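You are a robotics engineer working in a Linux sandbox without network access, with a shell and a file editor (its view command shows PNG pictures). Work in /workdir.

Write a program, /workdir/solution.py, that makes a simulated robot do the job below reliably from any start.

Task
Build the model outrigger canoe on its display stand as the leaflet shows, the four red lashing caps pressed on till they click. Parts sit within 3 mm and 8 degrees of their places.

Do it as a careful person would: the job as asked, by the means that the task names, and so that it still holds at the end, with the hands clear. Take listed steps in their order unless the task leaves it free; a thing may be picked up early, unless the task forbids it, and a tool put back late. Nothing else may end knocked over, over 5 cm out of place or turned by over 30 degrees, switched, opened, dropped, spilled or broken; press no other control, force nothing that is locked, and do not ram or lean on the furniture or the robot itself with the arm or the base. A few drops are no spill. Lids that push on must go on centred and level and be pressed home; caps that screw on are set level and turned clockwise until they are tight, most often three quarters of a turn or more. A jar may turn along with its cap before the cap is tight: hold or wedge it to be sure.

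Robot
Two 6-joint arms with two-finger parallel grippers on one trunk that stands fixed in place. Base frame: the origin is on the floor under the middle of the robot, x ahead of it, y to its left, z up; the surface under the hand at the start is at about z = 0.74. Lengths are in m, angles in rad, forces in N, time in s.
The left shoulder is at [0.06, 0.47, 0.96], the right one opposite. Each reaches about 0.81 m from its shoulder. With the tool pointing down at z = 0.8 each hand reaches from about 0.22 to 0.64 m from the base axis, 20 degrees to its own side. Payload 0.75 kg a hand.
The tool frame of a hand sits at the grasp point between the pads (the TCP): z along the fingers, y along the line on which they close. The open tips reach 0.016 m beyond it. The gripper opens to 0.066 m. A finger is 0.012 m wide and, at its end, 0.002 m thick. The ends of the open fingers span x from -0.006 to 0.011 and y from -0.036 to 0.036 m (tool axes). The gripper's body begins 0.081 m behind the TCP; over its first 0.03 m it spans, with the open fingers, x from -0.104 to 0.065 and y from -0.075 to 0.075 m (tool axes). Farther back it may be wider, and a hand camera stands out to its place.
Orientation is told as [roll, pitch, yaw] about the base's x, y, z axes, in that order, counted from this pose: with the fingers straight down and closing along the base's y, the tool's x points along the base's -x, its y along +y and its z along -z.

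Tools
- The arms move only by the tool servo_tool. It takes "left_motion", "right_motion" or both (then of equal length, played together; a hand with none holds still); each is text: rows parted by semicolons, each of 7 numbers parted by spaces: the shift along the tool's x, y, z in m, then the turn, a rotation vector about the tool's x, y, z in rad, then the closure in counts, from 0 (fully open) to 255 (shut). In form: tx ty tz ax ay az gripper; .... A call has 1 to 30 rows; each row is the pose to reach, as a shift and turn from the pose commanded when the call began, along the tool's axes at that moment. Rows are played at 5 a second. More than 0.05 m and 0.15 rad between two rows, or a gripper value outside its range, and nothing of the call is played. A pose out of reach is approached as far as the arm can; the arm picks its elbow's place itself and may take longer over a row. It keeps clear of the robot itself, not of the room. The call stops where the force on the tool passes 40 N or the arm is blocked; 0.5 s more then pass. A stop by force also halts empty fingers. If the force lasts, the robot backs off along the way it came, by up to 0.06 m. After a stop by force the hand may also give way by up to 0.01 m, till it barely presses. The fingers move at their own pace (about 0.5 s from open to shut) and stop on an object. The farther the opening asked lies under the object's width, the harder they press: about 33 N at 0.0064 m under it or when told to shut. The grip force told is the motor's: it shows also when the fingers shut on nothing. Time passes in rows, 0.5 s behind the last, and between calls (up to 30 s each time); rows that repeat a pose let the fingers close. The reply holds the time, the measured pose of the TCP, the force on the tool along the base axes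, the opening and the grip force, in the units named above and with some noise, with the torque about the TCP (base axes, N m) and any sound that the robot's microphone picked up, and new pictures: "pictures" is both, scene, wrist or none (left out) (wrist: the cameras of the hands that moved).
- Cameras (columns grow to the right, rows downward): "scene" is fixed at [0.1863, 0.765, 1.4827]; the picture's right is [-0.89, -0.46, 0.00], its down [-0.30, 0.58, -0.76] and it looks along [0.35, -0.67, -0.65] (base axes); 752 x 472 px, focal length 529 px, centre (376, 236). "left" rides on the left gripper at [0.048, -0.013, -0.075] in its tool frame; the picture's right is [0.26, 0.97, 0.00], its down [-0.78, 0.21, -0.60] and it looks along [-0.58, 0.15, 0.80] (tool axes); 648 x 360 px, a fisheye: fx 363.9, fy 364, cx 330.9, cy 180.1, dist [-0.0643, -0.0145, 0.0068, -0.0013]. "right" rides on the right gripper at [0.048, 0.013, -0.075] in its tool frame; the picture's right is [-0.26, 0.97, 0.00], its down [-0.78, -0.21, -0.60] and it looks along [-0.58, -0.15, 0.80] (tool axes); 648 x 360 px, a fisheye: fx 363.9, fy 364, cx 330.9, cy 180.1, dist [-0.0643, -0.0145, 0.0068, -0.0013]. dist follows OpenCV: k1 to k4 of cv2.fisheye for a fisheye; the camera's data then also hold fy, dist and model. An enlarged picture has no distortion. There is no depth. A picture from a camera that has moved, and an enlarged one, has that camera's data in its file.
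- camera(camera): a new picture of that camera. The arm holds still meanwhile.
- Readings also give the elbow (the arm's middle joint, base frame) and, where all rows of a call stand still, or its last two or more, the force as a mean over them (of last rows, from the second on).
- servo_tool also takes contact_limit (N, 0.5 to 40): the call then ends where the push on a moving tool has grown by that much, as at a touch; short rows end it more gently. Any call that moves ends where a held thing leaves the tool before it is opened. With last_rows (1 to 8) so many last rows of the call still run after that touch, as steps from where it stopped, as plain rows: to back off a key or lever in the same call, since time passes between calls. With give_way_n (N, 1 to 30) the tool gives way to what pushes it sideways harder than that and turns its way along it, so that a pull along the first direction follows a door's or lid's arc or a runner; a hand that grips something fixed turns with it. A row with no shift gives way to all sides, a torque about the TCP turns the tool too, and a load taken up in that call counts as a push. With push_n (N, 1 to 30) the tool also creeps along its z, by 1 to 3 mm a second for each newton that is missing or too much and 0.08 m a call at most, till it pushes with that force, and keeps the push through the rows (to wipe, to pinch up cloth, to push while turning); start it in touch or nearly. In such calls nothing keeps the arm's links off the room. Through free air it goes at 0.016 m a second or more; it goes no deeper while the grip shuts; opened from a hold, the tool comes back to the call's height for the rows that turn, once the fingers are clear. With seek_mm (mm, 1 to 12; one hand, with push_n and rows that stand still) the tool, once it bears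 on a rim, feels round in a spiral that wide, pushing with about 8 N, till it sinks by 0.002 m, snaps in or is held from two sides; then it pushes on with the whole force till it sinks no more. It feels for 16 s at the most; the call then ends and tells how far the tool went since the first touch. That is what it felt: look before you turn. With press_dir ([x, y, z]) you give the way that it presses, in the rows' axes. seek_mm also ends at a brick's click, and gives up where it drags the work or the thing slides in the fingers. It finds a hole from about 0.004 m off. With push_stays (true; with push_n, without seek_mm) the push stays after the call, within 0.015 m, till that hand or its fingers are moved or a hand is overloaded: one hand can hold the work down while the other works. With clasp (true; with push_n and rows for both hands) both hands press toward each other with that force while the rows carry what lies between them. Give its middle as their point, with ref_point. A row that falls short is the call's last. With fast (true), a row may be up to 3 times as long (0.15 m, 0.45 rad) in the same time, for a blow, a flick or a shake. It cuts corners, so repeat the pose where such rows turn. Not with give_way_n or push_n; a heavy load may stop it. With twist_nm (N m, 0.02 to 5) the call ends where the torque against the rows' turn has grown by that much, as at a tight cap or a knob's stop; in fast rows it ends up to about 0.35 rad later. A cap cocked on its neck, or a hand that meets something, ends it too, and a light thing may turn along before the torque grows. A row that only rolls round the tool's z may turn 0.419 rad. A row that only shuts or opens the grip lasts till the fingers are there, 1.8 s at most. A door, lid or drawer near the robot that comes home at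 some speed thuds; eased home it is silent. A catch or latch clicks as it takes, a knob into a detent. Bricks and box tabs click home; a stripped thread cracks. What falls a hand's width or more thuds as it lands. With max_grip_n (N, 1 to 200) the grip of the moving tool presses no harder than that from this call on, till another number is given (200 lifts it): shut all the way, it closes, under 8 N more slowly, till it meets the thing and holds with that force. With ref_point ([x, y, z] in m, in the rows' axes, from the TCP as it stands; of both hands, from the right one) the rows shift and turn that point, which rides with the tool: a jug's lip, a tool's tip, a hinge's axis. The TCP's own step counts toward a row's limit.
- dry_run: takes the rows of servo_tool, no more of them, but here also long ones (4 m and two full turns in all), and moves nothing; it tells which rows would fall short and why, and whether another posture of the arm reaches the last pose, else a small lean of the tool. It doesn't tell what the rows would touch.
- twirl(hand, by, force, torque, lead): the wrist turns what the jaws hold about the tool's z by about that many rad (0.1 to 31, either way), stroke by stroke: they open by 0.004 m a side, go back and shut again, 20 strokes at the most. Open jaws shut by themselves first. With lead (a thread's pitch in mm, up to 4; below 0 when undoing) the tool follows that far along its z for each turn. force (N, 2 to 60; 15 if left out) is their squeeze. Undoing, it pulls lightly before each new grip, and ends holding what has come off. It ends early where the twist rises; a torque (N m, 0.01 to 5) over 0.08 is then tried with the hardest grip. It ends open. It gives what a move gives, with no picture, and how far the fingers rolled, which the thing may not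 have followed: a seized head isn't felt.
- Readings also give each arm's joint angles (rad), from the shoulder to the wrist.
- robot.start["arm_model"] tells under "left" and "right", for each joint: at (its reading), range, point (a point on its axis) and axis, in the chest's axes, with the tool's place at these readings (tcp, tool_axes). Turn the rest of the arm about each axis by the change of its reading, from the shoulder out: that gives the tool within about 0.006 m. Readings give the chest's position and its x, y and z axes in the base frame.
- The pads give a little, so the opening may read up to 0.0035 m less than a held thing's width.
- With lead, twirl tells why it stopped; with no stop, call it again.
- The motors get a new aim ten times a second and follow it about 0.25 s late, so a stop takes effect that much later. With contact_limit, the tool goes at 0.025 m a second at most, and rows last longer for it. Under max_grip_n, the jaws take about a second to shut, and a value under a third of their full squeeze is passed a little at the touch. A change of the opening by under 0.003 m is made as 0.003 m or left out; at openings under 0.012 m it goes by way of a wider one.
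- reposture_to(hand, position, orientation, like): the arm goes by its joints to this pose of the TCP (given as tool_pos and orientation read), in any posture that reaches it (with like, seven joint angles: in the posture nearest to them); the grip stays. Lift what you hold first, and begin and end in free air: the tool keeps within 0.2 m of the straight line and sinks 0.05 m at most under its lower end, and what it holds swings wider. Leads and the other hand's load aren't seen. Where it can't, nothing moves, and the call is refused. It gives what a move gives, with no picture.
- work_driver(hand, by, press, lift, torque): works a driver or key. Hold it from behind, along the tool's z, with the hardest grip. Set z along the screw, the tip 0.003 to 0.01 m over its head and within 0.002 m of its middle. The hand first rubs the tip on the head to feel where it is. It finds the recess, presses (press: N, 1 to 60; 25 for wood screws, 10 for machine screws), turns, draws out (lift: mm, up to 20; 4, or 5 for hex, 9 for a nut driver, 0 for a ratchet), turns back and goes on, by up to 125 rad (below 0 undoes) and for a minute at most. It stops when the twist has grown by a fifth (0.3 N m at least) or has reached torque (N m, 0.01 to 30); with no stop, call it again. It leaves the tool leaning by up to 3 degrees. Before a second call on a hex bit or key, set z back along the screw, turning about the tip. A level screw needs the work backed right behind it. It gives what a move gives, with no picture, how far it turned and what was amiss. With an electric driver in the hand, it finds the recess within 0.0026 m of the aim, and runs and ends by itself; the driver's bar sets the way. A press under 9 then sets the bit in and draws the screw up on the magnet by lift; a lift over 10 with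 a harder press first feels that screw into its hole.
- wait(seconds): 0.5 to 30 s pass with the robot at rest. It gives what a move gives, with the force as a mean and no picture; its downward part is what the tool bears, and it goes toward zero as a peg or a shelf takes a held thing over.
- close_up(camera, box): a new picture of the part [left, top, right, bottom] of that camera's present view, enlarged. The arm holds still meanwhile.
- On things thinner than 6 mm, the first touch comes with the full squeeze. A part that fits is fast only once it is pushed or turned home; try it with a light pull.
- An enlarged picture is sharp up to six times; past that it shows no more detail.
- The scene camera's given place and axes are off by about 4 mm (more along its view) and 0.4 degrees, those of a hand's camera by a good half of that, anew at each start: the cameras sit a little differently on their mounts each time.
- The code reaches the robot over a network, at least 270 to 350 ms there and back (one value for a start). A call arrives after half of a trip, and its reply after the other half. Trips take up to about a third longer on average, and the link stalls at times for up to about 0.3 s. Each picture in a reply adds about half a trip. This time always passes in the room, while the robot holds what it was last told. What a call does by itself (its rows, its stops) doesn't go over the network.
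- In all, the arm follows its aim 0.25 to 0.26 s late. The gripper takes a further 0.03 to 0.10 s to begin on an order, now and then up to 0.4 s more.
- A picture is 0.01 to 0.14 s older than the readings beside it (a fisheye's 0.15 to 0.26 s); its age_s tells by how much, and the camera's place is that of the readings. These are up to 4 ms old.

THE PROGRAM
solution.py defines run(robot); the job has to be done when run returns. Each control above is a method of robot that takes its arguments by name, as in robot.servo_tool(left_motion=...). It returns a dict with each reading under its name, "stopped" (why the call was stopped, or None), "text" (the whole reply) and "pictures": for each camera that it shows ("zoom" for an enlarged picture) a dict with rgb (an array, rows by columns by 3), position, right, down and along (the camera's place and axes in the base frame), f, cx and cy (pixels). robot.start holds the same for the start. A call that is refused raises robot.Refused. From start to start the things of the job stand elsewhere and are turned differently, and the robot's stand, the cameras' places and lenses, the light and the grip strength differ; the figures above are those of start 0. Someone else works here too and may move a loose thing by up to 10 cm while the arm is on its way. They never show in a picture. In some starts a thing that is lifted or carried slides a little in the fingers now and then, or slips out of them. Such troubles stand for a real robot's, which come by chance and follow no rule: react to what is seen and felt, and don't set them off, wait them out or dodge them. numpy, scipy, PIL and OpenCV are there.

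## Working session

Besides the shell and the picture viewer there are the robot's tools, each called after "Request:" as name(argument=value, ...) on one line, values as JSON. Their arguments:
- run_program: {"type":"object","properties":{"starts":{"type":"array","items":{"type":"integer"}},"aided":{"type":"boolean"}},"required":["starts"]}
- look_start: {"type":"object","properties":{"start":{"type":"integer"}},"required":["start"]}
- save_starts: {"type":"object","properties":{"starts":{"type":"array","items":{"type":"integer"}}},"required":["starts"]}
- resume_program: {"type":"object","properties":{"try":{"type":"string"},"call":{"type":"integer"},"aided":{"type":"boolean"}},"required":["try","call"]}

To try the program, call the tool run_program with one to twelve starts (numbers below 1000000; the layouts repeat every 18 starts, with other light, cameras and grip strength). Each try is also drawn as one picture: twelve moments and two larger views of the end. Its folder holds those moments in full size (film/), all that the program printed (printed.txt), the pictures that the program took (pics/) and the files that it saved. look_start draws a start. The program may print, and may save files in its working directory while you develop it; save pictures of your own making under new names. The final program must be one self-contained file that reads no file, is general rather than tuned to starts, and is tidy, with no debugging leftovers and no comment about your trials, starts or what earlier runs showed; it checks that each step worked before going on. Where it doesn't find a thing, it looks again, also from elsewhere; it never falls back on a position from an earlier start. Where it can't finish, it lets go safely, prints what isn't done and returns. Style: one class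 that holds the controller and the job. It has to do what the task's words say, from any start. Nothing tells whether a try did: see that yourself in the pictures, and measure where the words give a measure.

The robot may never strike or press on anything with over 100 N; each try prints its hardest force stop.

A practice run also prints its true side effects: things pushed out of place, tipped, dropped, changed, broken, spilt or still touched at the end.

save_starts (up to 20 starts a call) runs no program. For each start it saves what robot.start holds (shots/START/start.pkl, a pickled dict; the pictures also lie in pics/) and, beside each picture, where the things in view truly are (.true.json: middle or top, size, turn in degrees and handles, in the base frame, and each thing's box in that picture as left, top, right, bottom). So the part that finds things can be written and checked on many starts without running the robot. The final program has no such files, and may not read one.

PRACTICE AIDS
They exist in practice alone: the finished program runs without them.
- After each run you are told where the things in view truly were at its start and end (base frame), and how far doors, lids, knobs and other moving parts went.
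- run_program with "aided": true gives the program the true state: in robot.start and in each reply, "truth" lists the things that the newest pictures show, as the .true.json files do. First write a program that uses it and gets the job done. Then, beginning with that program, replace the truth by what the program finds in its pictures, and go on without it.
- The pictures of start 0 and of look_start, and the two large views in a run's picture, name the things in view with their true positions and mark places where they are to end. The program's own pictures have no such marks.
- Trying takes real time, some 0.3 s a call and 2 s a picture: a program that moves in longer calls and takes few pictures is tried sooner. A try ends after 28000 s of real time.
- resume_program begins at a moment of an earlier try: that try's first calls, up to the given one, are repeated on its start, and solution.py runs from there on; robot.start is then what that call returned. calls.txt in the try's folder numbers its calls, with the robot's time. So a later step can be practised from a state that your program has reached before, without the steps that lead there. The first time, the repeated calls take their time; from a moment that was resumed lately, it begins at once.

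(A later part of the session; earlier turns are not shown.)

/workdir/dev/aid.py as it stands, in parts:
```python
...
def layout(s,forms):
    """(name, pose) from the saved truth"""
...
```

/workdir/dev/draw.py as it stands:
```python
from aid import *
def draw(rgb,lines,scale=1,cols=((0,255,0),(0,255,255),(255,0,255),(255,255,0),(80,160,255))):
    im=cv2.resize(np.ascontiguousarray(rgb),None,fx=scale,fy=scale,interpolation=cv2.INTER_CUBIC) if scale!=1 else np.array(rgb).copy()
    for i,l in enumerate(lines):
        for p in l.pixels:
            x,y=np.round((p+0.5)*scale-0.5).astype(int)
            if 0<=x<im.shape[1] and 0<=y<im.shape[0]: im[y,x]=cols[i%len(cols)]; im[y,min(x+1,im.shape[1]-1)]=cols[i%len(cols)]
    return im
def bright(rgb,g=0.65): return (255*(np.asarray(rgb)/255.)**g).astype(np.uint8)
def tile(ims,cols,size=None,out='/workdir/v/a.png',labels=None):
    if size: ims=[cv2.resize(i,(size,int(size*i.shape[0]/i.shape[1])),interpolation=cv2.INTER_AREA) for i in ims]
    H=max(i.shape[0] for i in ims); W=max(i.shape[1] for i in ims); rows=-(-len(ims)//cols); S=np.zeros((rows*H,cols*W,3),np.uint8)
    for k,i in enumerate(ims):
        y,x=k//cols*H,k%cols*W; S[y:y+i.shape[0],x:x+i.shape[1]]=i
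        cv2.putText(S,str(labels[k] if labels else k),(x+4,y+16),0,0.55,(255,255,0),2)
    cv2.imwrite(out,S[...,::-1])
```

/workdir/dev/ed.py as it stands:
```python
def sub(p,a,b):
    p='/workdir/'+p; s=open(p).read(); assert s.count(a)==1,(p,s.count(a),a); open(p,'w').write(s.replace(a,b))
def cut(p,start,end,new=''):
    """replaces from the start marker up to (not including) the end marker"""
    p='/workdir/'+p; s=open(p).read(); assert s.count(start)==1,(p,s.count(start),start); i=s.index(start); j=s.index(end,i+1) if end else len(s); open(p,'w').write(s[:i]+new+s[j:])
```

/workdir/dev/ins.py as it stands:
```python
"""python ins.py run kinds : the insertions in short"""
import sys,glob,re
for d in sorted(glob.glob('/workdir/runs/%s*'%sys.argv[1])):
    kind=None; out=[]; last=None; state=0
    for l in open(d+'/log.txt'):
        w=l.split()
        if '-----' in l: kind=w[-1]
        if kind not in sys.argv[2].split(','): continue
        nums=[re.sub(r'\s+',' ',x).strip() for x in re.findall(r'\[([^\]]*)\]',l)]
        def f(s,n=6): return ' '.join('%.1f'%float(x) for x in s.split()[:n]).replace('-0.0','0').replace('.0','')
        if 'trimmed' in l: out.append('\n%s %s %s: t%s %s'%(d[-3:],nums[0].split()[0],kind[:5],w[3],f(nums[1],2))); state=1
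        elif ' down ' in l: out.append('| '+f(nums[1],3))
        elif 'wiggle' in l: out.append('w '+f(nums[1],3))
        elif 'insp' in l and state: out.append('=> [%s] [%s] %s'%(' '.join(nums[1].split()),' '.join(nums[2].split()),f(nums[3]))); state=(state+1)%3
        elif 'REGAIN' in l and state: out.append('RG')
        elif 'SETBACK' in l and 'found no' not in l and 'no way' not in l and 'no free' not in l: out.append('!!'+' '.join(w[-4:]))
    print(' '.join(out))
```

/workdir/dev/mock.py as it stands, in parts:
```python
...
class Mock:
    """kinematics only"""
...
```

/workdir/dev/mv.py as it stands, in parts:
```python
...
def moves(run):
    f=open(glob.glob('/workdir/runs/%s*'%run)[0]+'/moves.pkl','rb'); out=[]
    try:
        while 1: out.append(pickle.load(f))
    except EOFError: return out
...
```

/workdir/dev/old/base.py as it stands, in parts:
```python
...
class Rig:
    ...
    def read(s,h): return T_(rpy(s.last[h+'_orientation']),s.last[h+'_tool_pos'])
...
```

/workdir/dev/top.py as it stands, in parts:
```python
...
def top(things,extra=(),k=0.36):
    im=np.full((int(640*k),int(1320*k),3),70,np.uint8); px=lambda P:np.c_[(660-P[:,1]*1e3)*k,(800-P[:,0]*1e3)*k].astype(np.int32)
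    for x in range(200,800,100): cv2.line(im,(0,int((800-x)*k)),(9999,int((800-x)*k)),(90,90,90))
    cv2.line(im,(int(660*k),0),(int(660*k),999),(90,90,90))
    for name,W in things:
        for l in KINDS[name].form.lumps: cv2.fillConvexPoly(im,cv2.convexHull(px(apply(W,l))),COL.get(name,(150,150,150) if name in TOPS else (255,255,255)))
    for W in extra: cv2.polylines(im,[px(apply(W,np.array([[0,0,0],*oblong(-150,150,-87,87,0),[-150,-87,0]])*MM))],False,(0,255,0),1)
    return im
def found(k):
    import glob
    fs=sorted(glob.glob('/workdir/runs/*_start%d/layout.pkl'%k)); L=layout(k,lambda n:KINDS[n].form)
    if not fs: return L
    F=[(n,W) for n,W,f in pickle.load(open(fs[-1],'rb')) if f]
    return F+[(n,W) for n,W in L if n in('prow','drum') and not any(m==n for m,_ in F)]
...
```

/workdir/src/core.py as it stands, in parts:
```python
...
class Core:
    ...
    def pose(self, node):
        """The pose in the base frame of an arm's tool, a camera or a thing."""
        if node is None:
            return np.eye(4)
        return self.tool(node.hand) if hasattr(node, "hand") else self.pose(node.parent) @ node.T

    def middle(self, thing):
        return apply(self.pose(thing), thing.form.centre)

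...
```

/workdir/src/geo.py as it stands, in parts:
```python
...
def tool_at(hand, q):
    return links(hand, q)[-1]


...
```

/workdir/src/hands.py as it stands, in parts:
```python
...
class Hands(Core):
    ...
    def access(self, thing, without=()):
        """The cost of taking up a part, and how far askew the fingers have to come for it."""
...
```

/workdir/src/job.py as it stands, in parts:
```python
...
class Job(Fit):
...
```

```bash
cd /workdir/dev; cat mv.py; python mv.py 038_start42 864 874; python mv.py 038_start42 890 904; python mv.py 038_start39 1033 1044
```

```text
"""python mv.py run a b : the moves between two calls"""
from aid import *
import glob
def moves(run):
    f=open(glob.glob('/workdir/runs/%s*'%run)[0]+'/moves.pkl','rb'); out=[]
    try:
        while 1: out.append(pickle.load(f))
    except EOFError: return out
if __name__=='__main__':
    for m in moves(sys.argv[1]):
        if int(sys.argv[2])<=m['n']<=int(sys.argv[3]):
            print(m['n'],m['hand'][0],m['count'],'q-aim',((m['q']-m['aims'][-1])*1e3).round().astype(int),'tcp',(tool_at(m['hand'],m['q'])[:3,3]*1e3).round().astype(int),'F',m['F'])
864 l 4 q-aim [ 0  3  6 -6 -1  1] tcp [ 386 -126  868] F [-15.2, 22.4, 2.3]
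867 l 3 q-aim [ 0 29 10 -1 -2 -7] tcp [ 386 -128  872] F [8.9, -12.7, 0.9]
868 l 3 q-aim [ 0 31  7 -1  3 -3] tcp [ 386 -128  872] F [-8.8, 13.7, -3.7]
869 l 3 q-aim [-1 26 13  0 -2 -1] tcp [ 387 -128  873] F [-5.8, 8.9, -2.1]
870 l 3 q-aim [ 0 30 17  1 -8 -1] tcp [ 386 -128  872] F [6.0, -10.8, -1.9]
871 l 1 q-aim [ 0  2 12  1 -5 -5] tcp [ 386 -126  862] F [3.7, -3.7, 4.3]
872 l 2 q-aim [  1   8   1 -11   6   6] tcp [ 386 -126  854] F [-4.1, 7.3, 3.3]
873 l 4 q-aim [ 1  7 15 -7 -1  1] tcp [ 385 -125  851] F [-1.5, 1.2, 3.2]
893 l 3 q-aim [  0  21  35  -4 -13  -1] tcp [ 393 -130  873] F [-1.7, 0.7, -2.4]
894 l 3 q-aim [ 0 30 14  2  3 -5] tcp [ 389 -130  868] F [-10.2, 13.0, -2.8]
895 l 3 q-aim [ 0 20  4  5  2 -1] tcp [ 391 -130  865] F [4.5, -6.1, 3.2]
896 l 3 q-aim [ 0 20 19  3 -8 -3] tcp [ 388 -130  865] F [15.9, -21.2, 4.0]
897 l 3 q-aim [ 0 13 10  8 -6 -3] tcp [ 390 -129  865] F [15.4, -20.6, 5.9]
898 l 3 q-aim [ 0 22  6  0  1  4] tcp [ 388 -129  865] F [-11.9, 15.0, -0.7]
899 l 3 q-aim [  0 -33 -19  16  -7   5] tcp [ 391 -123  851] F [11.0, -13.8, 20.9]
900 l 7 q-aim [-3 53  4  0  1  1] tcp [ 381 -119  855] F [15.8, -21.3, -5.2]
901 l 1 q-aim [ 2  6  6 -2 -1 -4] tcp [ 379 -118  847] F [-8.2, 9.7, 2.9]
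902 l 3 q-aim [ 5  6 15 -1  4  4] tcp [ 381 -122  846] F [-7.4, 9.9, 4.9]
903 l 1 q-aim [ 4  9  3 -5  0  7] tcp [ 381 -119  836] F [-5.6, 6.2, 3.7]
1033 l 3 q-aim [-3  9 15  0 -1 -5] tcp [382 -87 868] F [-13.7, 18.6, 0.3]
1034 l 3 q-aim [ 0 29  5 -2 -3  1] tcp [384 -89 868] F [-0.4, -0.5, -1.8]
1035 l 1 q-aim [ 0 55  7 -4  5  2] tcp [384 -88 871] F [-1.0, -0.9, -6.6]
1036 l 3 q-aim [ 0 26  4  0  4 -4] tcp [385 -90 877] F [-4.8, 6.3, -1.4]
1037 l 3 q-aim [-1 29  8  2 -1 -7] tcp [385 -89 875] F [9.6, -12.7, 1.1]
1038 l 3 q-aim [ 0 28  0  1  5 -4] tcp [385 -90 877] F [-4.2, 5.3, -0.5]
1039 l 3 q-aim [-1 28  6 -3  4  1] tcp [384 -87 869] F [-9.5, 12.8, -3.1]
1040 l 3 q-aim [ 0 28  1  2  6 -8] tcp [384 -90 874] F [3.8, -4.8, 1.3]
1041 l 1 q-aim [ -1   3   6   5  -3 -12] tcp [383 -88 863] F [3.3, -4.3, 6.1]
1042 l 3 q-aim [ -4  50 -11   2  19  -6] tcp [383 -88 860] F [6.9, -8.5, -2.2]
1043 l 1 q-aim [-2  7  2 -3  2 -4] tcp [382 -88 852] F [3.4, -4.1, 5.5]
```

```bash
cd /workdir/dev; grep -n "STRETCHED" ../src/geo.py; grep -n "def legs" -A16 ../src/geo.py; grep -n "def leeway" -A6 ../src/geo.py; cat > t31.py <<'E'
from mv import *
import re
rows=[]
for d in sorted(glob.glob('/workdir/runs/038*')):
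    if '53' in d[-2:]: continue
    ms={m['n']:m for m in moves(d.split('/')[-1])}; L=open(d+'/log.txt').read().split('\n'); kind=None
    for i,l in enumerate(L):
        if '-----' in l: kind=l.split()[-1]
        if 'trimmed' in l and ' down ' in L[i+1]:
            n=int(L[i+1][1:].split()[0]); m=ms.get(n)
            if not m: continue
            rel=np.array(re.findall(r'\[([^\]]*)\]',L[i+1])[1].split(),float); aim=float(L[i+1].split()[3])
            xs=[]
            for l2 in L[i+1:i+6]:
                if ' down ' not in l2: break
                xs.append(np.hypot(*np.array(re.findall(r'\[([^\]]*)\]',l2)[1].split(),float)[:2]))
            T=tool_at(m['hand'],m['q'])
            rows.append((m['q'][2],int(l.split()[3]),np.hypot(*rel[:2]),rel[2]-aim,max(xs),np.degrees(np.arccos(-T[2,2])),abs(m['q'][4])))
R=np.array(rows)
for name,c,edges in (('elbow',0,(-1,0.3,0.45,0.6,0.8,1.0,1.3,1.6,3)),('lean',5,(0,15,30,45,60,120)),('q5',6,(0,.4,.8,1.2,1.6,3))):
  for a,b in zip(edges,edges[1:]):
    k=(R[:,c]>=a)&(R[:,c]<b)
    if k.any(): print(name,a,b,k.sum(),'iters %.1f miss rms %.2f dz %.1f+-%.1f maxmiss %.1f'%(R[k,1].mean(),np.sqrt((R[k,2]**2).mean()),R[k,3].mean(),R[k,3].std(),R[k,4].mean()))
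E
OMP_NUM_THREADS=1 python t31.py
```

```text
104:STRETCHED = 0.92
151:    if min(a[2], b[2]) > STRETCHED or way[1] * way[2] > -1e-6:
156:        path += [upper_corner, q] if min(p[2], q[2]) < STRETCHED else [q]
148:def legs(a, b):
149-    """The waypoints of a move from a to b in which a stretched arm's shoulder and elbow never turn against each other."""
150-    way, path = b - a, []
151-    if min(a[2], b[2]) > STRETCHED or way[1] * way[2] > -1e-6:
152-        return [b]
153-    ends = np.linspace(a, b, int(abs(way[1]) / 0.08) + 2)
154-    for p, q in zip(ends, ends[1:]):
155-        upper_corner = np.where((np.arange(6) == 1) == (way[1] < 0), q, p)
156-        path += [upper_corner, q] if min(p[2], q[2]) < STRETCHED else [q]
157-    return path
143:def leeway(q):
144-    """How far the nearest joint is from the end of its usable range."""
145-    return np.minimum(q - JOINT_RANGE[0], JOINT_RANGE[1] - q).min(-1)
146-
147-
148-def legs(a, b):
149-    """The waypoints of a move from a to b in which a stretched arm's shoulder and elbow never turn against each other."""
elbow 0.6 0.8 3 iters 5.3 miss rms 2.34 dz -0.8+-1.5 maxmiss 3.0
elbow 0.8 1.0 23 iters 3.7 miss rms 2.02 dz -2.0+-1.7 maxmiss 2.1
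elbow 1.0 1.3 81 iters 2.8 miss rms 1.50 dz -0.2+-1.8 maxmiss 1.5
elbow 1.3 1.6 33 iters 3.2 miss rms 1.13 dz 0.7+-1.7 maxmiss 1.4
elbow 1.6 3 23 iters 3.2 miss rms 0.76 dz 1.7+-1.0 maxmiss 1.0
lean 0 15 65 iters 3.4 miss rms 1.36 dz -0.0+-1.5 maxmiss 1.4
lean 15 30 48 iters 2.7 miss rms 1.31 dz 0.1+-1.9 maxmiss 1.5
lean 30 45 28 iters 3.4 miss rms 2.00 dz -0.9+-2.1 maxmiss 2.1
lean 45 60 19 iters 2.7 miss rms 1.17 dz 0.8+-2.5 maxmiss 1.3
lean 60 120 3 iters 4.3 miss rms 1.73 dz 0.9+-2.2 maxmiss 2.0
q5 0 0.4 5 iters 2.2 miss rms 1.42 dz 0.2+-3.3 maxmiss 1.5
q5 0.4 0.8 24 iters 3.0 miss rms 1.65 dz 0.1+-1.8 maxmiss 1.5
q5 0.8 1.2 109 iters 3.1 miss rms 1.43 dz -0.1+-2.0 maxmiss 1.6
q5 1.2 1.6 23 iters 3.4 miss rms 1.30 dz 0.2+-1.3 maxmiss 1.4
q5 1.6 3 2 iters 3.5 miss rms 2.31 dz 0.7+-0.7 maxmiss 2.0
```

```bash
cd /workdir/dev; export OMP_NUM_THREADS=1 OPENBLAS_NUM_THREADS=1; cp -r ../src /tmp/src_038; (python t20.py 0,1,2,3,4,5,6,7,8 > /tmp/a.txt 2>&1 &) ; timeout 560 python t20.py 9,10,11,12,13,14,15,16,17 > /tmp/b.txt 2>&1; cat /tmp/a.txt /tmp/b.txt | cut -c1-420
```

```text
0 44s sim 1029 [397.  21.] -90 undone 0 seat 3.08 R|boom 2.78 H|prow 5.31 H|prow 3.14 H|stern 3.34 H|small_sail 4.47 H
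1 49s sim 1185 [444.  14.] -90 undone 0 park seat|seat 6.03 H|seat 2.68 R|boom 2.98 H|stern 3.49 H|paddle 4.36 H|large_sail 5.67 H|large_sail 3.35 H|small_sail 4.72 H
2 46s sim 1112 [385.  30.] -90 undone 0 seat 2.74 R|boom 2.69 H|park small_sail|park large_sail|drum 2.67 H|drum 2.25 H|prow 5.42 H|prow 3.05 H|stern 3.32 H|large_sail 4.42 H|small_sail 5.75 H|small_sail 3.30 H
3 45s sim 1076 [385.  29.] -90 undone 0 park boom|seat 5.65 R|askew seat 0.3|boom 2.52 H|park small_sail|prow 3.39 H|prow 6.10 H|prow 3.10 H|stern 3.33 H|small_sail 5.57 H|small_sail 3.36 H
4 35s sim 787 [385.   7.] -89 undone 5 park cap|park boom|boom 2.69 H|prow 5.42 H|prow 3.06 H|SETBACK found no stern
5 55s sim 1292 [390.  31.] -90 undone 0 park cap|hull 3.49 R|park boom|askew boom 0.7|park seat|seat 4.06 R|boom 2.76 H|park large_sail|prow 2.89 H|prow 7.90 H|askew prow -0.3|prow 3.22 H|stern 3.38 H|large_sail 3.79 H|small_sail 4.57 H
6 46s sim 1078 [385. -18.] -90 undone 0 park seat|boom 3.35 H|park small_sail|drum 2.28 H|prow 5.33 H|prow 3.16 H|stern 3.20 H|paddle 3.59 H|small_sail 5.61 H|small_sail 3.32 H
7 40s sim 1024 [410.  -5.] -90 undone 0 park seat|boom 2.90 R|prow 5.28 H|prow 3.06 H|stern 3.20 H|paddle 3.61 H|small_sail 4.00 H
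9 56s sim 1193 [445.  41.] -90 undone 0 park seat|seat 7.00 H|seat 3.38 R|boom 4.72 H|askew boom 0.7|tiki 4.14 R|prow 5.63 H|prow 3.09 H|stern 3.39 H|large_sail 5.75 H|large_sail 3.35 H|small_sail 4.62 H
10 47s sim 1004 [385.  26.] -90 undone 0 park cap|boom 2.76 H|prow 5.50 H|prow 3.09 H|stern 3.27 H|small_sail 3.87 H
11 44s sim 1020 [385. -10.] 90 undone 0 float 7.76 H|tiki 2.89 R|prow 3.96 H|paddle 3.53 H|large_sail 3.52 H
12 49s sim 1057 [385. -28.] -90 undone 0 park seat|prow 5.76 H|prow 3.51 H|stern 3.36 H|paddle 3.77 H|small_sail 3.87 H
13 42s sim 975 [407. -18.] 90 undone 0 park boom|prow 3.81 H|paddle 3.59 H|large_sail 3.55 H
14 42s sim 986 [385.  20.] -90 undone 0 boom 2.69 H|prow 5.28 H|prow 3.09 H|stern 3.24 H|small_sail 3.85 H
15 31s sim 733 [385.   7.] -90 undone 6 seat 3.16 R|boom 2.47 H|park large_sail|drum 2.18 H|SETBACK no way to take the prow
16 44s sim 1041 [385. -26.] -90 undone 0 park cap|prow 6.78 R|askew prow -0.9|prow 3.27 H|stern 3.45 H|paddle 3.59 H|small_sail 3.92 H
17 39s sim 1054 [385.  34.] -90 undone 0 boom 2.52 H|park large_sail|tiki 2.18 H|prow 5.83 H|prow 3.44 H|stern 3.23 H|large_sail 3.58 H|small_sail 3.93 H
```

```bash
cd /workdir/dev; cat /tmp/a.txt | tail -1 | cut -c1-300; cat top.py | head -30; cat mock.py | head -40
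```

```text
8 36s sim 1006 [393.  -0.] -90 undone 0 boom 3.04 H|prow 5.36 H|prow 3.10 H|stern 3.33 H|small_sail 4.25 H
"""top view of believed things"""
from draw import *
COL={'stand':(60,150,220),'hull':(170,60,50),'float':(220,200,140),'cap':(255,0,0),'platform':(200,190,60),'boom':(220,130,40)}
def top(things,extra=(),k=0.36):
    im=np.full((int(640*k),int(1320*k),3),70,np.uint8); px=lambda P:np.c_[(660-P[:,1]*1e3)*k,(800-P[:,0]*1e3)*k].astype(np.int32)
    for x in range(200,800,100): cv2.line(im,(0,int((800-x)*k)),(9999,int((800-x)*k)),(90,90,90))
    cv2.line(im,(int(660*k),0),(int(660*k),999),(90,90,90))
    for name,W in things:
        for l in KINDS[name].form.lumps: cv2.fillConvexPoly(im,cv2.convexHull(px(apply(W,l))),COL.get(name,(150,150,150) if name in TOPS else (255,255,255)))
    for W in extra: cv2.polylines(im,[px(apply(W,np.array([[0,0,0],*oblong(-150,150,-87,87,0),[-150,-87,0]])*MM))],False,(0,255,0),1)
    return im
def found(k):
    import glob
    fs=sorted(glob.glob('/workdir/runs/*_start%d/layout.pkl'%k)); L=layout(k,lambda n:KINDS[n].form)
    if not fs: return L
    F=[(n,W) for n,W,f in pickle.load(open(fs[-1],'rb')) if f]
    return F+[(n,W) for n,W in L if n in('prow','drum') and not any(m==n for m,_ in F)]
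if __name__=='__main__': tile([top(found(k)) for k in range(18)],3)
from aid import *
from PIL import Image
class Mock:
    """kinematics only"""
    class Refused(Exception): pass
    def __init__(s,k):
        s.start=pickle.load(open(f'/workdir/shots/{k%18}/start.pkl','rb')); s.r={k:v for k,v in s.start.items() if k!='pictures'}; s.r['stopped']=None
        s.aim={h:frame(DOWN,s.start[h+'_tool_pos']) for h in HANDS}
    def set(s,h,T):
        s.aim[h]=T; s.r[h+'_tool_pos']=T[:3,3].tolist(); s.r[h+'_orientation']=Rotation.from_matrix(T[:3,:3]@DOWN).as_euler('xyz').tolist(); return dict(s.r)
    def reposture_to(s,hand,position,orientation,like=None): return s.set(hand,frame(Rotation.from_euler('xyz',orientation).as_matrix()@DOWN,position))
    def servo_tool(s,**kw):
        for h in HANDS:
            if h+'_motion' in kw:
                rows=np.array([[float(x) for x in r.split()] for r in kw[h+'_motion'].split(';')]); assert len(rows)<=30; P=[np.eye(4)]+[twist(r[:6]) for r in rows]
                for a,b in zip(P,P[1:]): assert norm((a-b)[:3,3])<=0.05 and angle(a,b)<=0.15
                s.r[h+'_grip_width']=float(np.interp(rows[-1,6],CLOSURES[1][::-1],CLOSURES[0][::-1])); s.r['t']+=0.2*len(rows)+0.8; s.set(h,s.aim[h]@P[-1])
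        return dict(s.r)
    def close_up(s,camera,box):
        assert 0<=box[0]<box[2]<=(752 if camera=='scene' else 648) and 0<=box[1]<box[3]<=(472 if camera=='scene' else 360),box
        return dict(pictures=dict(zoom=dict(rgb=np.zeros((648,648,3),np.uint8),f=500,cx=324,cy=324)))
```

```bash
cd /workdir/dev; export OMP_NUM_THREADS=1 OPENBLAS_NUM_THREADS=1; python - <<'E'
from ed import *
sub('dev/top.py',"fs=sorted(glob.glob('/workdir/runs/*_start%d/layout.pkl'%k));","fs=[f for f in sorted(glob.glob('/workdir/runs/*_start*/layout.pkl')) if int(f.split('start')[1].split('/')[0])%18==k];")
E
python - <<'E'
from top import *
tile([top(found(k)) for k in (2,3,5,6,8,15,17,16,4)],3)
E
```

```text
(no output)
```

View /workdir/v/a.png

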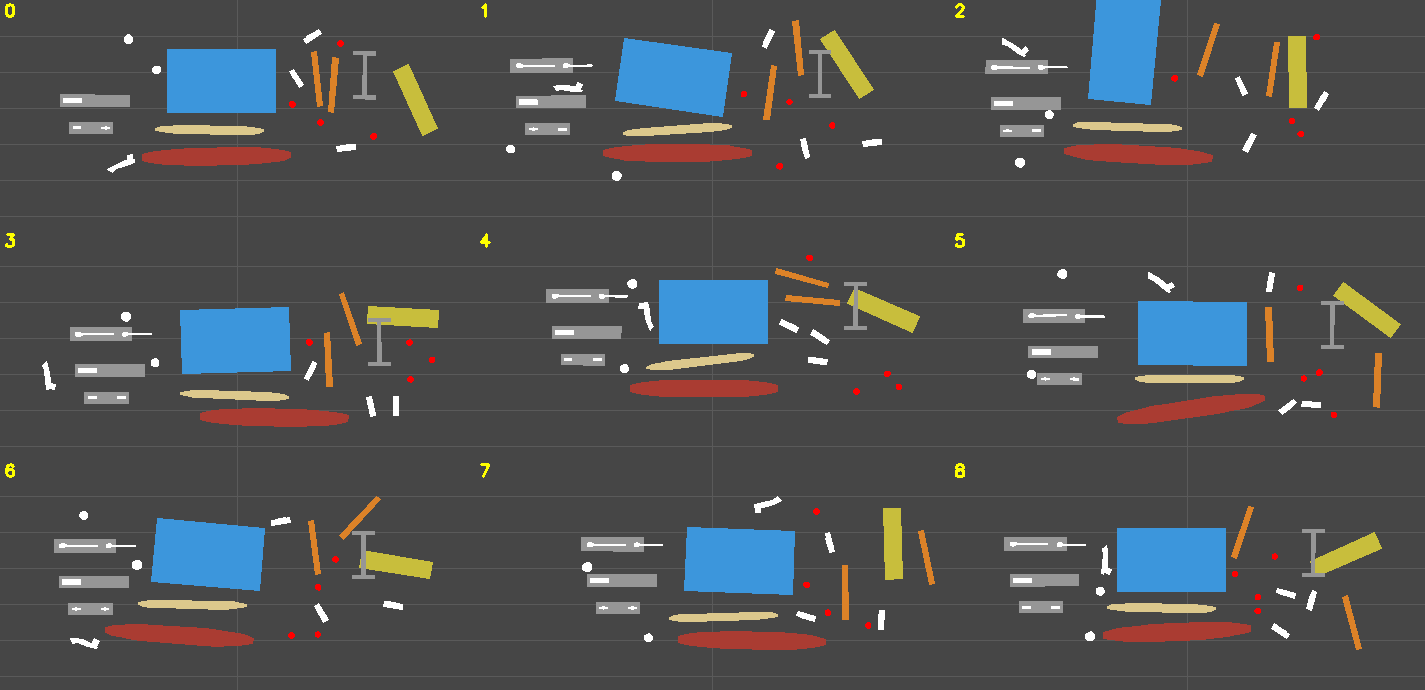

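```bash
cd /workdir; grep -n "def likeness" -A75 src/sight.py | cut -d- -f2- | cut -c1-200; grep -n "def spread" -A4 src/geo.py; cat dev/ed.py
```

```text
222:def likeness(views, form, poses, tolerance):
    """For each pose: how well the shape's edges and its tones match the views' free pixels, and the share that lies on those."""
    sums = 0
    for view in views:
        R, p = np.split((view.back @ poses)[:, :3].astype(np.float32), [3], 2)
        bearings, which = np.unique((((R * -p).sum(1) - form.centre) @ BEARINGS.T).argmax(1), return_inverse=True)
        model = np.array([template(form, bearing) for bearing in bearings])[which]
        pixels = project(view, model[..., :3] @ R.transpose(0, 2, 1) + p.transpose(0, 2, 1))
        x, y = np.moveaxis(np.clip(pixels + 0.5, 0, view.size - 1).astype(int), -1, 0)
        shown, values = view.free[y, x], tone_maps(view)[model[..., 3].astype(int), y, x]
        values[:, EDGE] = closeness(view, pixels[:, EDGE], (pixels[:, AHEAD] - pixels[:, EDGE])[..., ::-1] * [-1, 1],
                                    2 + tolerance * view.f / np.median(norm(p, axis=1)))
        sums = sums + np.array([[(values * shown)[:, part].sum(1), shown[:, part].sum(1)] for part in (EDGE, SKIN, AROUND)])
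    edges, skin, around = sums[:, 0] / (sums[:, 1] + 0.1)
    return np.c_[edges, skin - 0.6 * around, sums[0, 1] / EDGE.stop / len(views)]


def merit(likes):
    """One number from the three that likeness gives; what is hidden counts as a mediocre match."""
    return 0.4 + (likes[..., :2] @ [0.6, 0.4] - 0.4) * likes[..., 2]


def best_poses(views, form, poses, shift, turn, pivot, count=20, axes=np.eye(3)):
    """Keeps the poses that match best and improves them, in steps that start at shift (mm) and turn about the axes.

    Gives the distinct poses that are left, the best first, and their likeness.
    """
    random, shift, turn = np.random.default_rng(0), np.broadcast_to(shift, 3) * MM, np.broadcast_to(turn, 3)
    pixel = min(np.median(norm((view.back @ poses)[:, :3, 3], axis=1)) / view.f for view in views)
    reach, scale = max(shift.max(), turn.max() * form.radius / 2), 1.0
    marks = form.centre + form.radius * np.r_[np.eye(3), np.zeros((1, 3))] * 0.5
    while True:
        likes = np.concatenate([likeness(views, form, part, scale * reach) for part in np.array_split(poses, len(poses) // 1500 + 1)])
        rest, best = np.argsort(-merit(likes))[:40 * count], []
        spots = marks @ poses[:, :3, :3].transpose(0, 2, 1) + poses[:, None, :3, 3]
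        while len(rest) and len(best) < count:
            best.append(rest[0])
            rest = rest[norm(spots[rest] - spots[rest[0]], axis=2).mean(1) > max(1.5 * scale * reach, 0.25 * form.radius)]
        poses, scale = poses[best], scale * 0.62
        if scale * reach < 0.5 * pixel:
            return poses, likes[best]
        steps = random.normal(size=(len(poses), 40, 6)) * np.r_[shift, turn] * scale * np.linspace(0, 1.8, 40)[:, None]
        steps, poses = steps.reshape(-1, 6), np.repeat(poses, 40, 0)
        fixed = poses[:, :3, :3] @ pivot + poses[:, :3, 3]
        poses[:, :3, :3] = Rotation.from_rotvec(steps[:, 3:] @ axes.T).as_matrix() @ poses[:, :3, :3]
        poses[:, :3, 3] = fixed + steps[:, :3] @ axes.T - poses[:, :3, :3] @ pivot
90:def spread(shift, turn):
91-    """The covariance of a twist from its standard deviations (mm, rad)."""
92-    return np.diag(np.r_[np.broadcast_to(shift, 3) * MM, np.broadcast_to(turn, 3)] ** 2)
93-
94-
def sub(p,a,b):
    p='/workdir/'+p; s=open(p).read(); assert s.count(a)==1,(p,s.count(a),a); open(p,'w').write(s.replace(a,b))
def cut(p,start,end,new=''):
    """replaces from the start marker up to (not including) the end marker"""
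    p='/workdir/'+p; s=open(p).read(); assert s.count(start)==1,(p,s.count(start),start); i=s.index(start); j=s.index(end,i+1) if end else len(s); open(p,'w').write(s[:i]+new+s[j:])
```

```bash
cd /workdir/dev; export OMP_NUM_THREADS=1 OPENBLAS_NUM_THREADS=1; grep -n "def prow_shape" -A8 ../src/shapes.py | cut -c1-220; grep -n "def tenon" -A4 ../src/shapes.py| cut -c1-200; grep -n "JOINT_RANGE =" ../src/geo.py; cat > t32.py <<'E'
import os; os.chdir('/tmp')
from mock import *
from top import *
from job import *
for k in (15,16,5,3):
    b=Job(Mock(k)); L=found(k)
    for t in b.things:
        i=next((i for i,(m,W) in enumerate(L) if m==t.kind),None)
        if i is not None: b.put(t,None,L.pop(i)[1])
    p=b.the('prow'); W=b.pose(p); print(k,(b.middle(p)*1e3).round(),'x',W[:3,0].round(2),'z',W[:3,2].round(2),b.access(p),b.access(p,[t for t in b.things if t is not p]))
E
python t32.py
```

```text
79:def prow_shape():
80-    half = 5.8
81-    outline = [(-13.7, 0), (11.7, 0), (11.8, 5.7), (-11.6, 14.6), (-40.2, 20.9), (-52.4, 30.4), (-58.0, 25.7), (-64.5, 21.5), (-54.8, 15.0), (-34.2, 6.9)]
82-    return shape(slab(outline, half, "dark", [[0, 1, 2, 3, 9], [3, 4, 8, 9], [4, 5, 6, 8], [6, 7, 8]]), tenon(), *dots([(-53.0, 23.3)], 2.4, half))
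83-
84-
85-def stern_shape():
86-    half = 5.9
87-    outline = [(-12.1, 0), (12.3, 0), (26.5, 20.2), (32.6, 50.6), (34.4, 76.6), (19.3, 76.6), (16.1, 50.6), (7.1, 26.7), (-13.2, 8.2)]
74:def tenon():
75-    length, half = 7.3, 3.1
76-    return box(-length, length, -half, half, -15.2, 0, "dark")
77-
78-
102:JOINT_RANGE = np.array([[-2.0, -1.7, 0.47, -2.9, 0.22, -2.98], [2.0, 1.19, 3.0, 2.9, 2.16, 2.98]])
15 [657.  75. 746.] x [-0.83 -0.57  0.  ] z [-0.57  0.83 -0.  ] (inf, 0) (inf, 0)
16 [ 676. -154.  746.] x [0.03 1.   0.01] z [ 1.   -0.03  0.01] (inf, 0) (np.float64(3.969475366513291), -0.95)
5 [671. 480. 746.] x [-0.78 -0.63  0.  ] z [-0.63  0.78  0.  ] (inf, 0) (np.float64(0.525783866009165), 0)
3 [558. 401. 746.] x [-0.4  -0.92  0.  ] z [-0.92  0.4  -0.  ] (inf, 0) (np.float64(3.069176972133679e-06), 0)
```

```bash
cd /workdir/dev; export OMP_NUM_THREADS=1; python ins.py 038_start45 cap | cut -c1-250 | head -14; sed -n '/^\[1[6-9][0-9] /p' ../runs/038_start49/log.txt | grep -v -E "known|try |weak" | cut -c1-140 | head -20
```

```text
t45 505 cap: t1 0.5 -0.1 | 0.4 -0.7 8 | 0.2 0.5 2.4 | -0.3 2 1.4 w -0.7 1.1 1.9 w -0.8 0.9 1.8 w -0.4 0.5 1.7 => [0.82 0.8] [0.59 0.81] -0.2 0.4 2 0.1 0.2 -0.2 | -0.3 0.9 7.6 | 0 -1 2.5 | 0.1 0.3 2.1 w -0.3 0.7 2.2 w -0.5 0.7 2.1 w -0.3 0.9 2.2 => [0
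t45 530 cap: t3 0.7 0.2 | 0.9 -0.6 7.5 | 0.5 0.1 1.4 | 0.7 0.7 1.5 w 0.2 1.2 1.7 w 0.2 1.1 1.7 w 0 1.3 2.1 => [0.82 0.79] [0.6 0.82] -0.2 0.5 2.6 0.5 0.3 -0.6 | -0.5 0.4 5.7 | 0.2 -0.3 2 | -0.2 1.4 2.1 w -0.3 1 2.2 w -0.2 0.8 2.5 w -0.3 1.1 2.1 => [0
t45 555 cap: t4 0.3 -0.5 | 0.4 -0.5 7 | 0.8 -0.4 2.2 | 0.1 0.6 2.3 w 0.1 0.5 2.4 w -0.1 0.8 2.3 w -0.1 1.1 2.3 => [0.83 0.8] [0.61 0.81] 0 -0.1 2 0 0 -0.5 | -0.4 0.5 6.1 | -0.3 -0.1 3.4 | 0 1 1.6 w -0.2 1 1.8 w -0.6 1.2 2 w -0.5 1.8 2 => [0.84 0.8] [
t45 580 cap: t3 -0.7 0.4 | 0.5 0 7.2 | -0.2 0 2.1 | -0.1 0.5 2.1 w -0.2 0.4 2.4 w -0.1 0.5 2.4 w -0.7 1.6 2.2 => [0.83 0.78] [0.6 0.82] -0.3 0.4 2.1 -0.1 0 -0.2 | -0.2 0.3 5.8 | 0.1 -0.3 2.3 | -0.2 0.6 2.1 w -0.3 0.3 2.2 w -0.3 0.4 2.1 w -0.3 0.7 2.1
t45 609 cap: t2 0.2 0.1 | 0.3 -0.9 6 | -0.4 -0.6 0.7 => [0.83 0.82] [0.63 0.78] -0.3 0.8 1.7 0.6 0.1 -0.1 | -0.1 0.5 2.6 | -0.5 0.3 2 | -0.3 1.8 1.6 w -0.4 0.8 2.6 w -0.6 0.9 2.2 w -0.7 1.1 2.3 => [0.85 0.77] [0.56 0.79] -1.4 0.5 25.8 -0.1 0.7 -0.1 
t45 627 cap: t1 -0.8 -0.2 | 0.5 0.3 8.6 | -0.3 -0.2 2.6 | -0.3 0.6 2.2 w -0.2 0.6 2.3 w -0.6 0.8 2.3 w -0.1 0.4 2.3 => [0.83 0.81] [0.63 0.77] 0.1 -0.1 2 0.2 0 0.1 | 0.1 -1.1 4.1 | 0.2 -1.5 2 | 0.1 0.9 2.1 w -0.2 0.7 2.1 w 0 0.5 2.1 w -0.5 1 2.2 => [
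t45 650 cap: t2 0.6 0.2 | 0.3 -0.4 8.3 | -0.1 0.2 2.1 | -0.3 0.8 2.2 w -0.6 0.3 2.4 w -0.7 0.7 2.6 w -0.5 0.1 2.2 => [0.83 0.83] [0.65 0.77] -0.6 0.1 2.1 0.3 0 -0.1 | -0.2 -0.6 3.7 | -0.6 -0.3 2.2 | -0.5 1.4 2.3 w -0.7 1.1 2.3 w -0.7 0.9 2.2 w -0.8 0
t45 679 cap: t6 -0.3 1.8 | 0.2 -0.3 7.3 | 0.2 0.4 3 | 0.1 1.2 2.6 w -0.5 0.6 3.2 w -0.7 0.7 3.3 w -0.6 0.5 3 => [0.84 0.82] [0.62 0.78] -0.3 0.4 2.1 0.2 0.2 -0.2 | -0.4 0.5 5.5 | 0.4 -0.3 2.3 | 0 1.5 1.9 w -0.4 0.5 2.4 w -0.1 0.7 2.4 w -0.1 1 2.3 => 
t45 706 cap: t1 0.4 0.4 | 0.5 -0.9 5.9 | -0.3 -1.4 4.6 | 0 0.5 1.9 w -0.4 0.9 2 w -0.5 1 1.9 w -0.8 1 1.9 => [0.84 0.79] [0.63 0.77] -0.6 0.5 2.1 0.4 0.4 -0.1 | -0.9 0.1 5.7 | -0.5 0.2 2.4 | -0.6 0.9 2.2 w -0.7 0.6 2.4 w -0.9 1.1 2.4 w -0.9 1.1 2.3 =
t45 731 cap: t4 0.9 0.3 | 0.7 -0.8 8.3 | 0 0.3 1.4 | -0.3 1.4 1.3 w -0.5 1.1 1.8 w -0.6 0.8 1.7 w -0.6 1.2 1.9 => [0.84 0.79] [0.63 0.74] -0.7 0.9 2.1 0.7 0 0 | -0.9 1 4.8 | -0.8 -0.5 2.4 | -0.9 1.4 2 w -0.8 0.3 1.7 w -0.8 0.3 1.7 w -0.6 0.3 1.7 => [
t45 769 cap: t2 -0.5 0.8 | 0.8 -0.1 5.6 | 0.6 -0.4 1.2 | -0.6 1.4 1.1 => [0.59 0.8] [0.85 0.78] -0.2 0.3 2.1 0 -0.6 0.2 | 0.1 0.2 2.3 | 0.2 1.5 2.6 | -0.2 1.5 2.3 w -0.7 1.8 2.1 w -0.9 2.8 1.8 w -1.2 2.6 2.6 => [0.59 0.75] [0.85 0.77] -0.5 -0.1 22.5 
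t45 790 cap: t1 1 -0.2 | 1 -1.3 4.3 | -0.3 0.2 2.1 | -0.6 0.6 2 w -1.1 1.1 2.4 w -1.2 1.2 2.5 w -1.2 1.4 2.3 => [0.65 0.77] [0.84 0.79] -0.1 0.1 2 -0.6 -1.1 0.6 | 0.3 -0.3 2 | -0.8 0.6 1.6 | -1.2 1 1.8 w -1.2 1.2 2.2 w -1.3 1.6 1.9 w -1.4 1.4 2.1 => 
t45 817 cap: t0 0.5 -0.8 | 0.7 -1.1 2.5 | 0.1 -0.7 1.3 | -0.5 -0.3 1.3 w -1.4 1.2 1.5 w -2 1.2 1.6 w -1.5 0.8 1.4 => [0.68 0.75] [0.84 0.78] 0 -0.2 1.1 0.1 0 0.1 => [0.69 0.78] [0.84 0.78] 0 -0.1 -0.3 0.7 -0.1 -0.1 
[161 312s]   sighted hull [0.775]
[163 315s]   sighted hull [0.786 0.752 0.805]
[167 320s] grip hull right 46.8 45.5
[169 329s] drag 11.05 -> 0.66
[171 334s]   sighted stand [0.683]
[173 336s]   sighted stand [0.523 0.816 0.777]
[176 341s] grip stand left 37.2 37.0
[182 360s] SETBACK the stand is not where it was dragged
[182 360s] examine [420. -12. 748.] ['stand']
[186 363s] confirm left stand [np.float64(0.72)] [465. -44. 758.]
[186 363s] drag 5.21 -> 0.41
[188 370s]   sighted stand [0.667]
[190 372s]   sighted stand [0.512 0.816 0.608]
[195 380s] grip stand left 37.2 37.0
```

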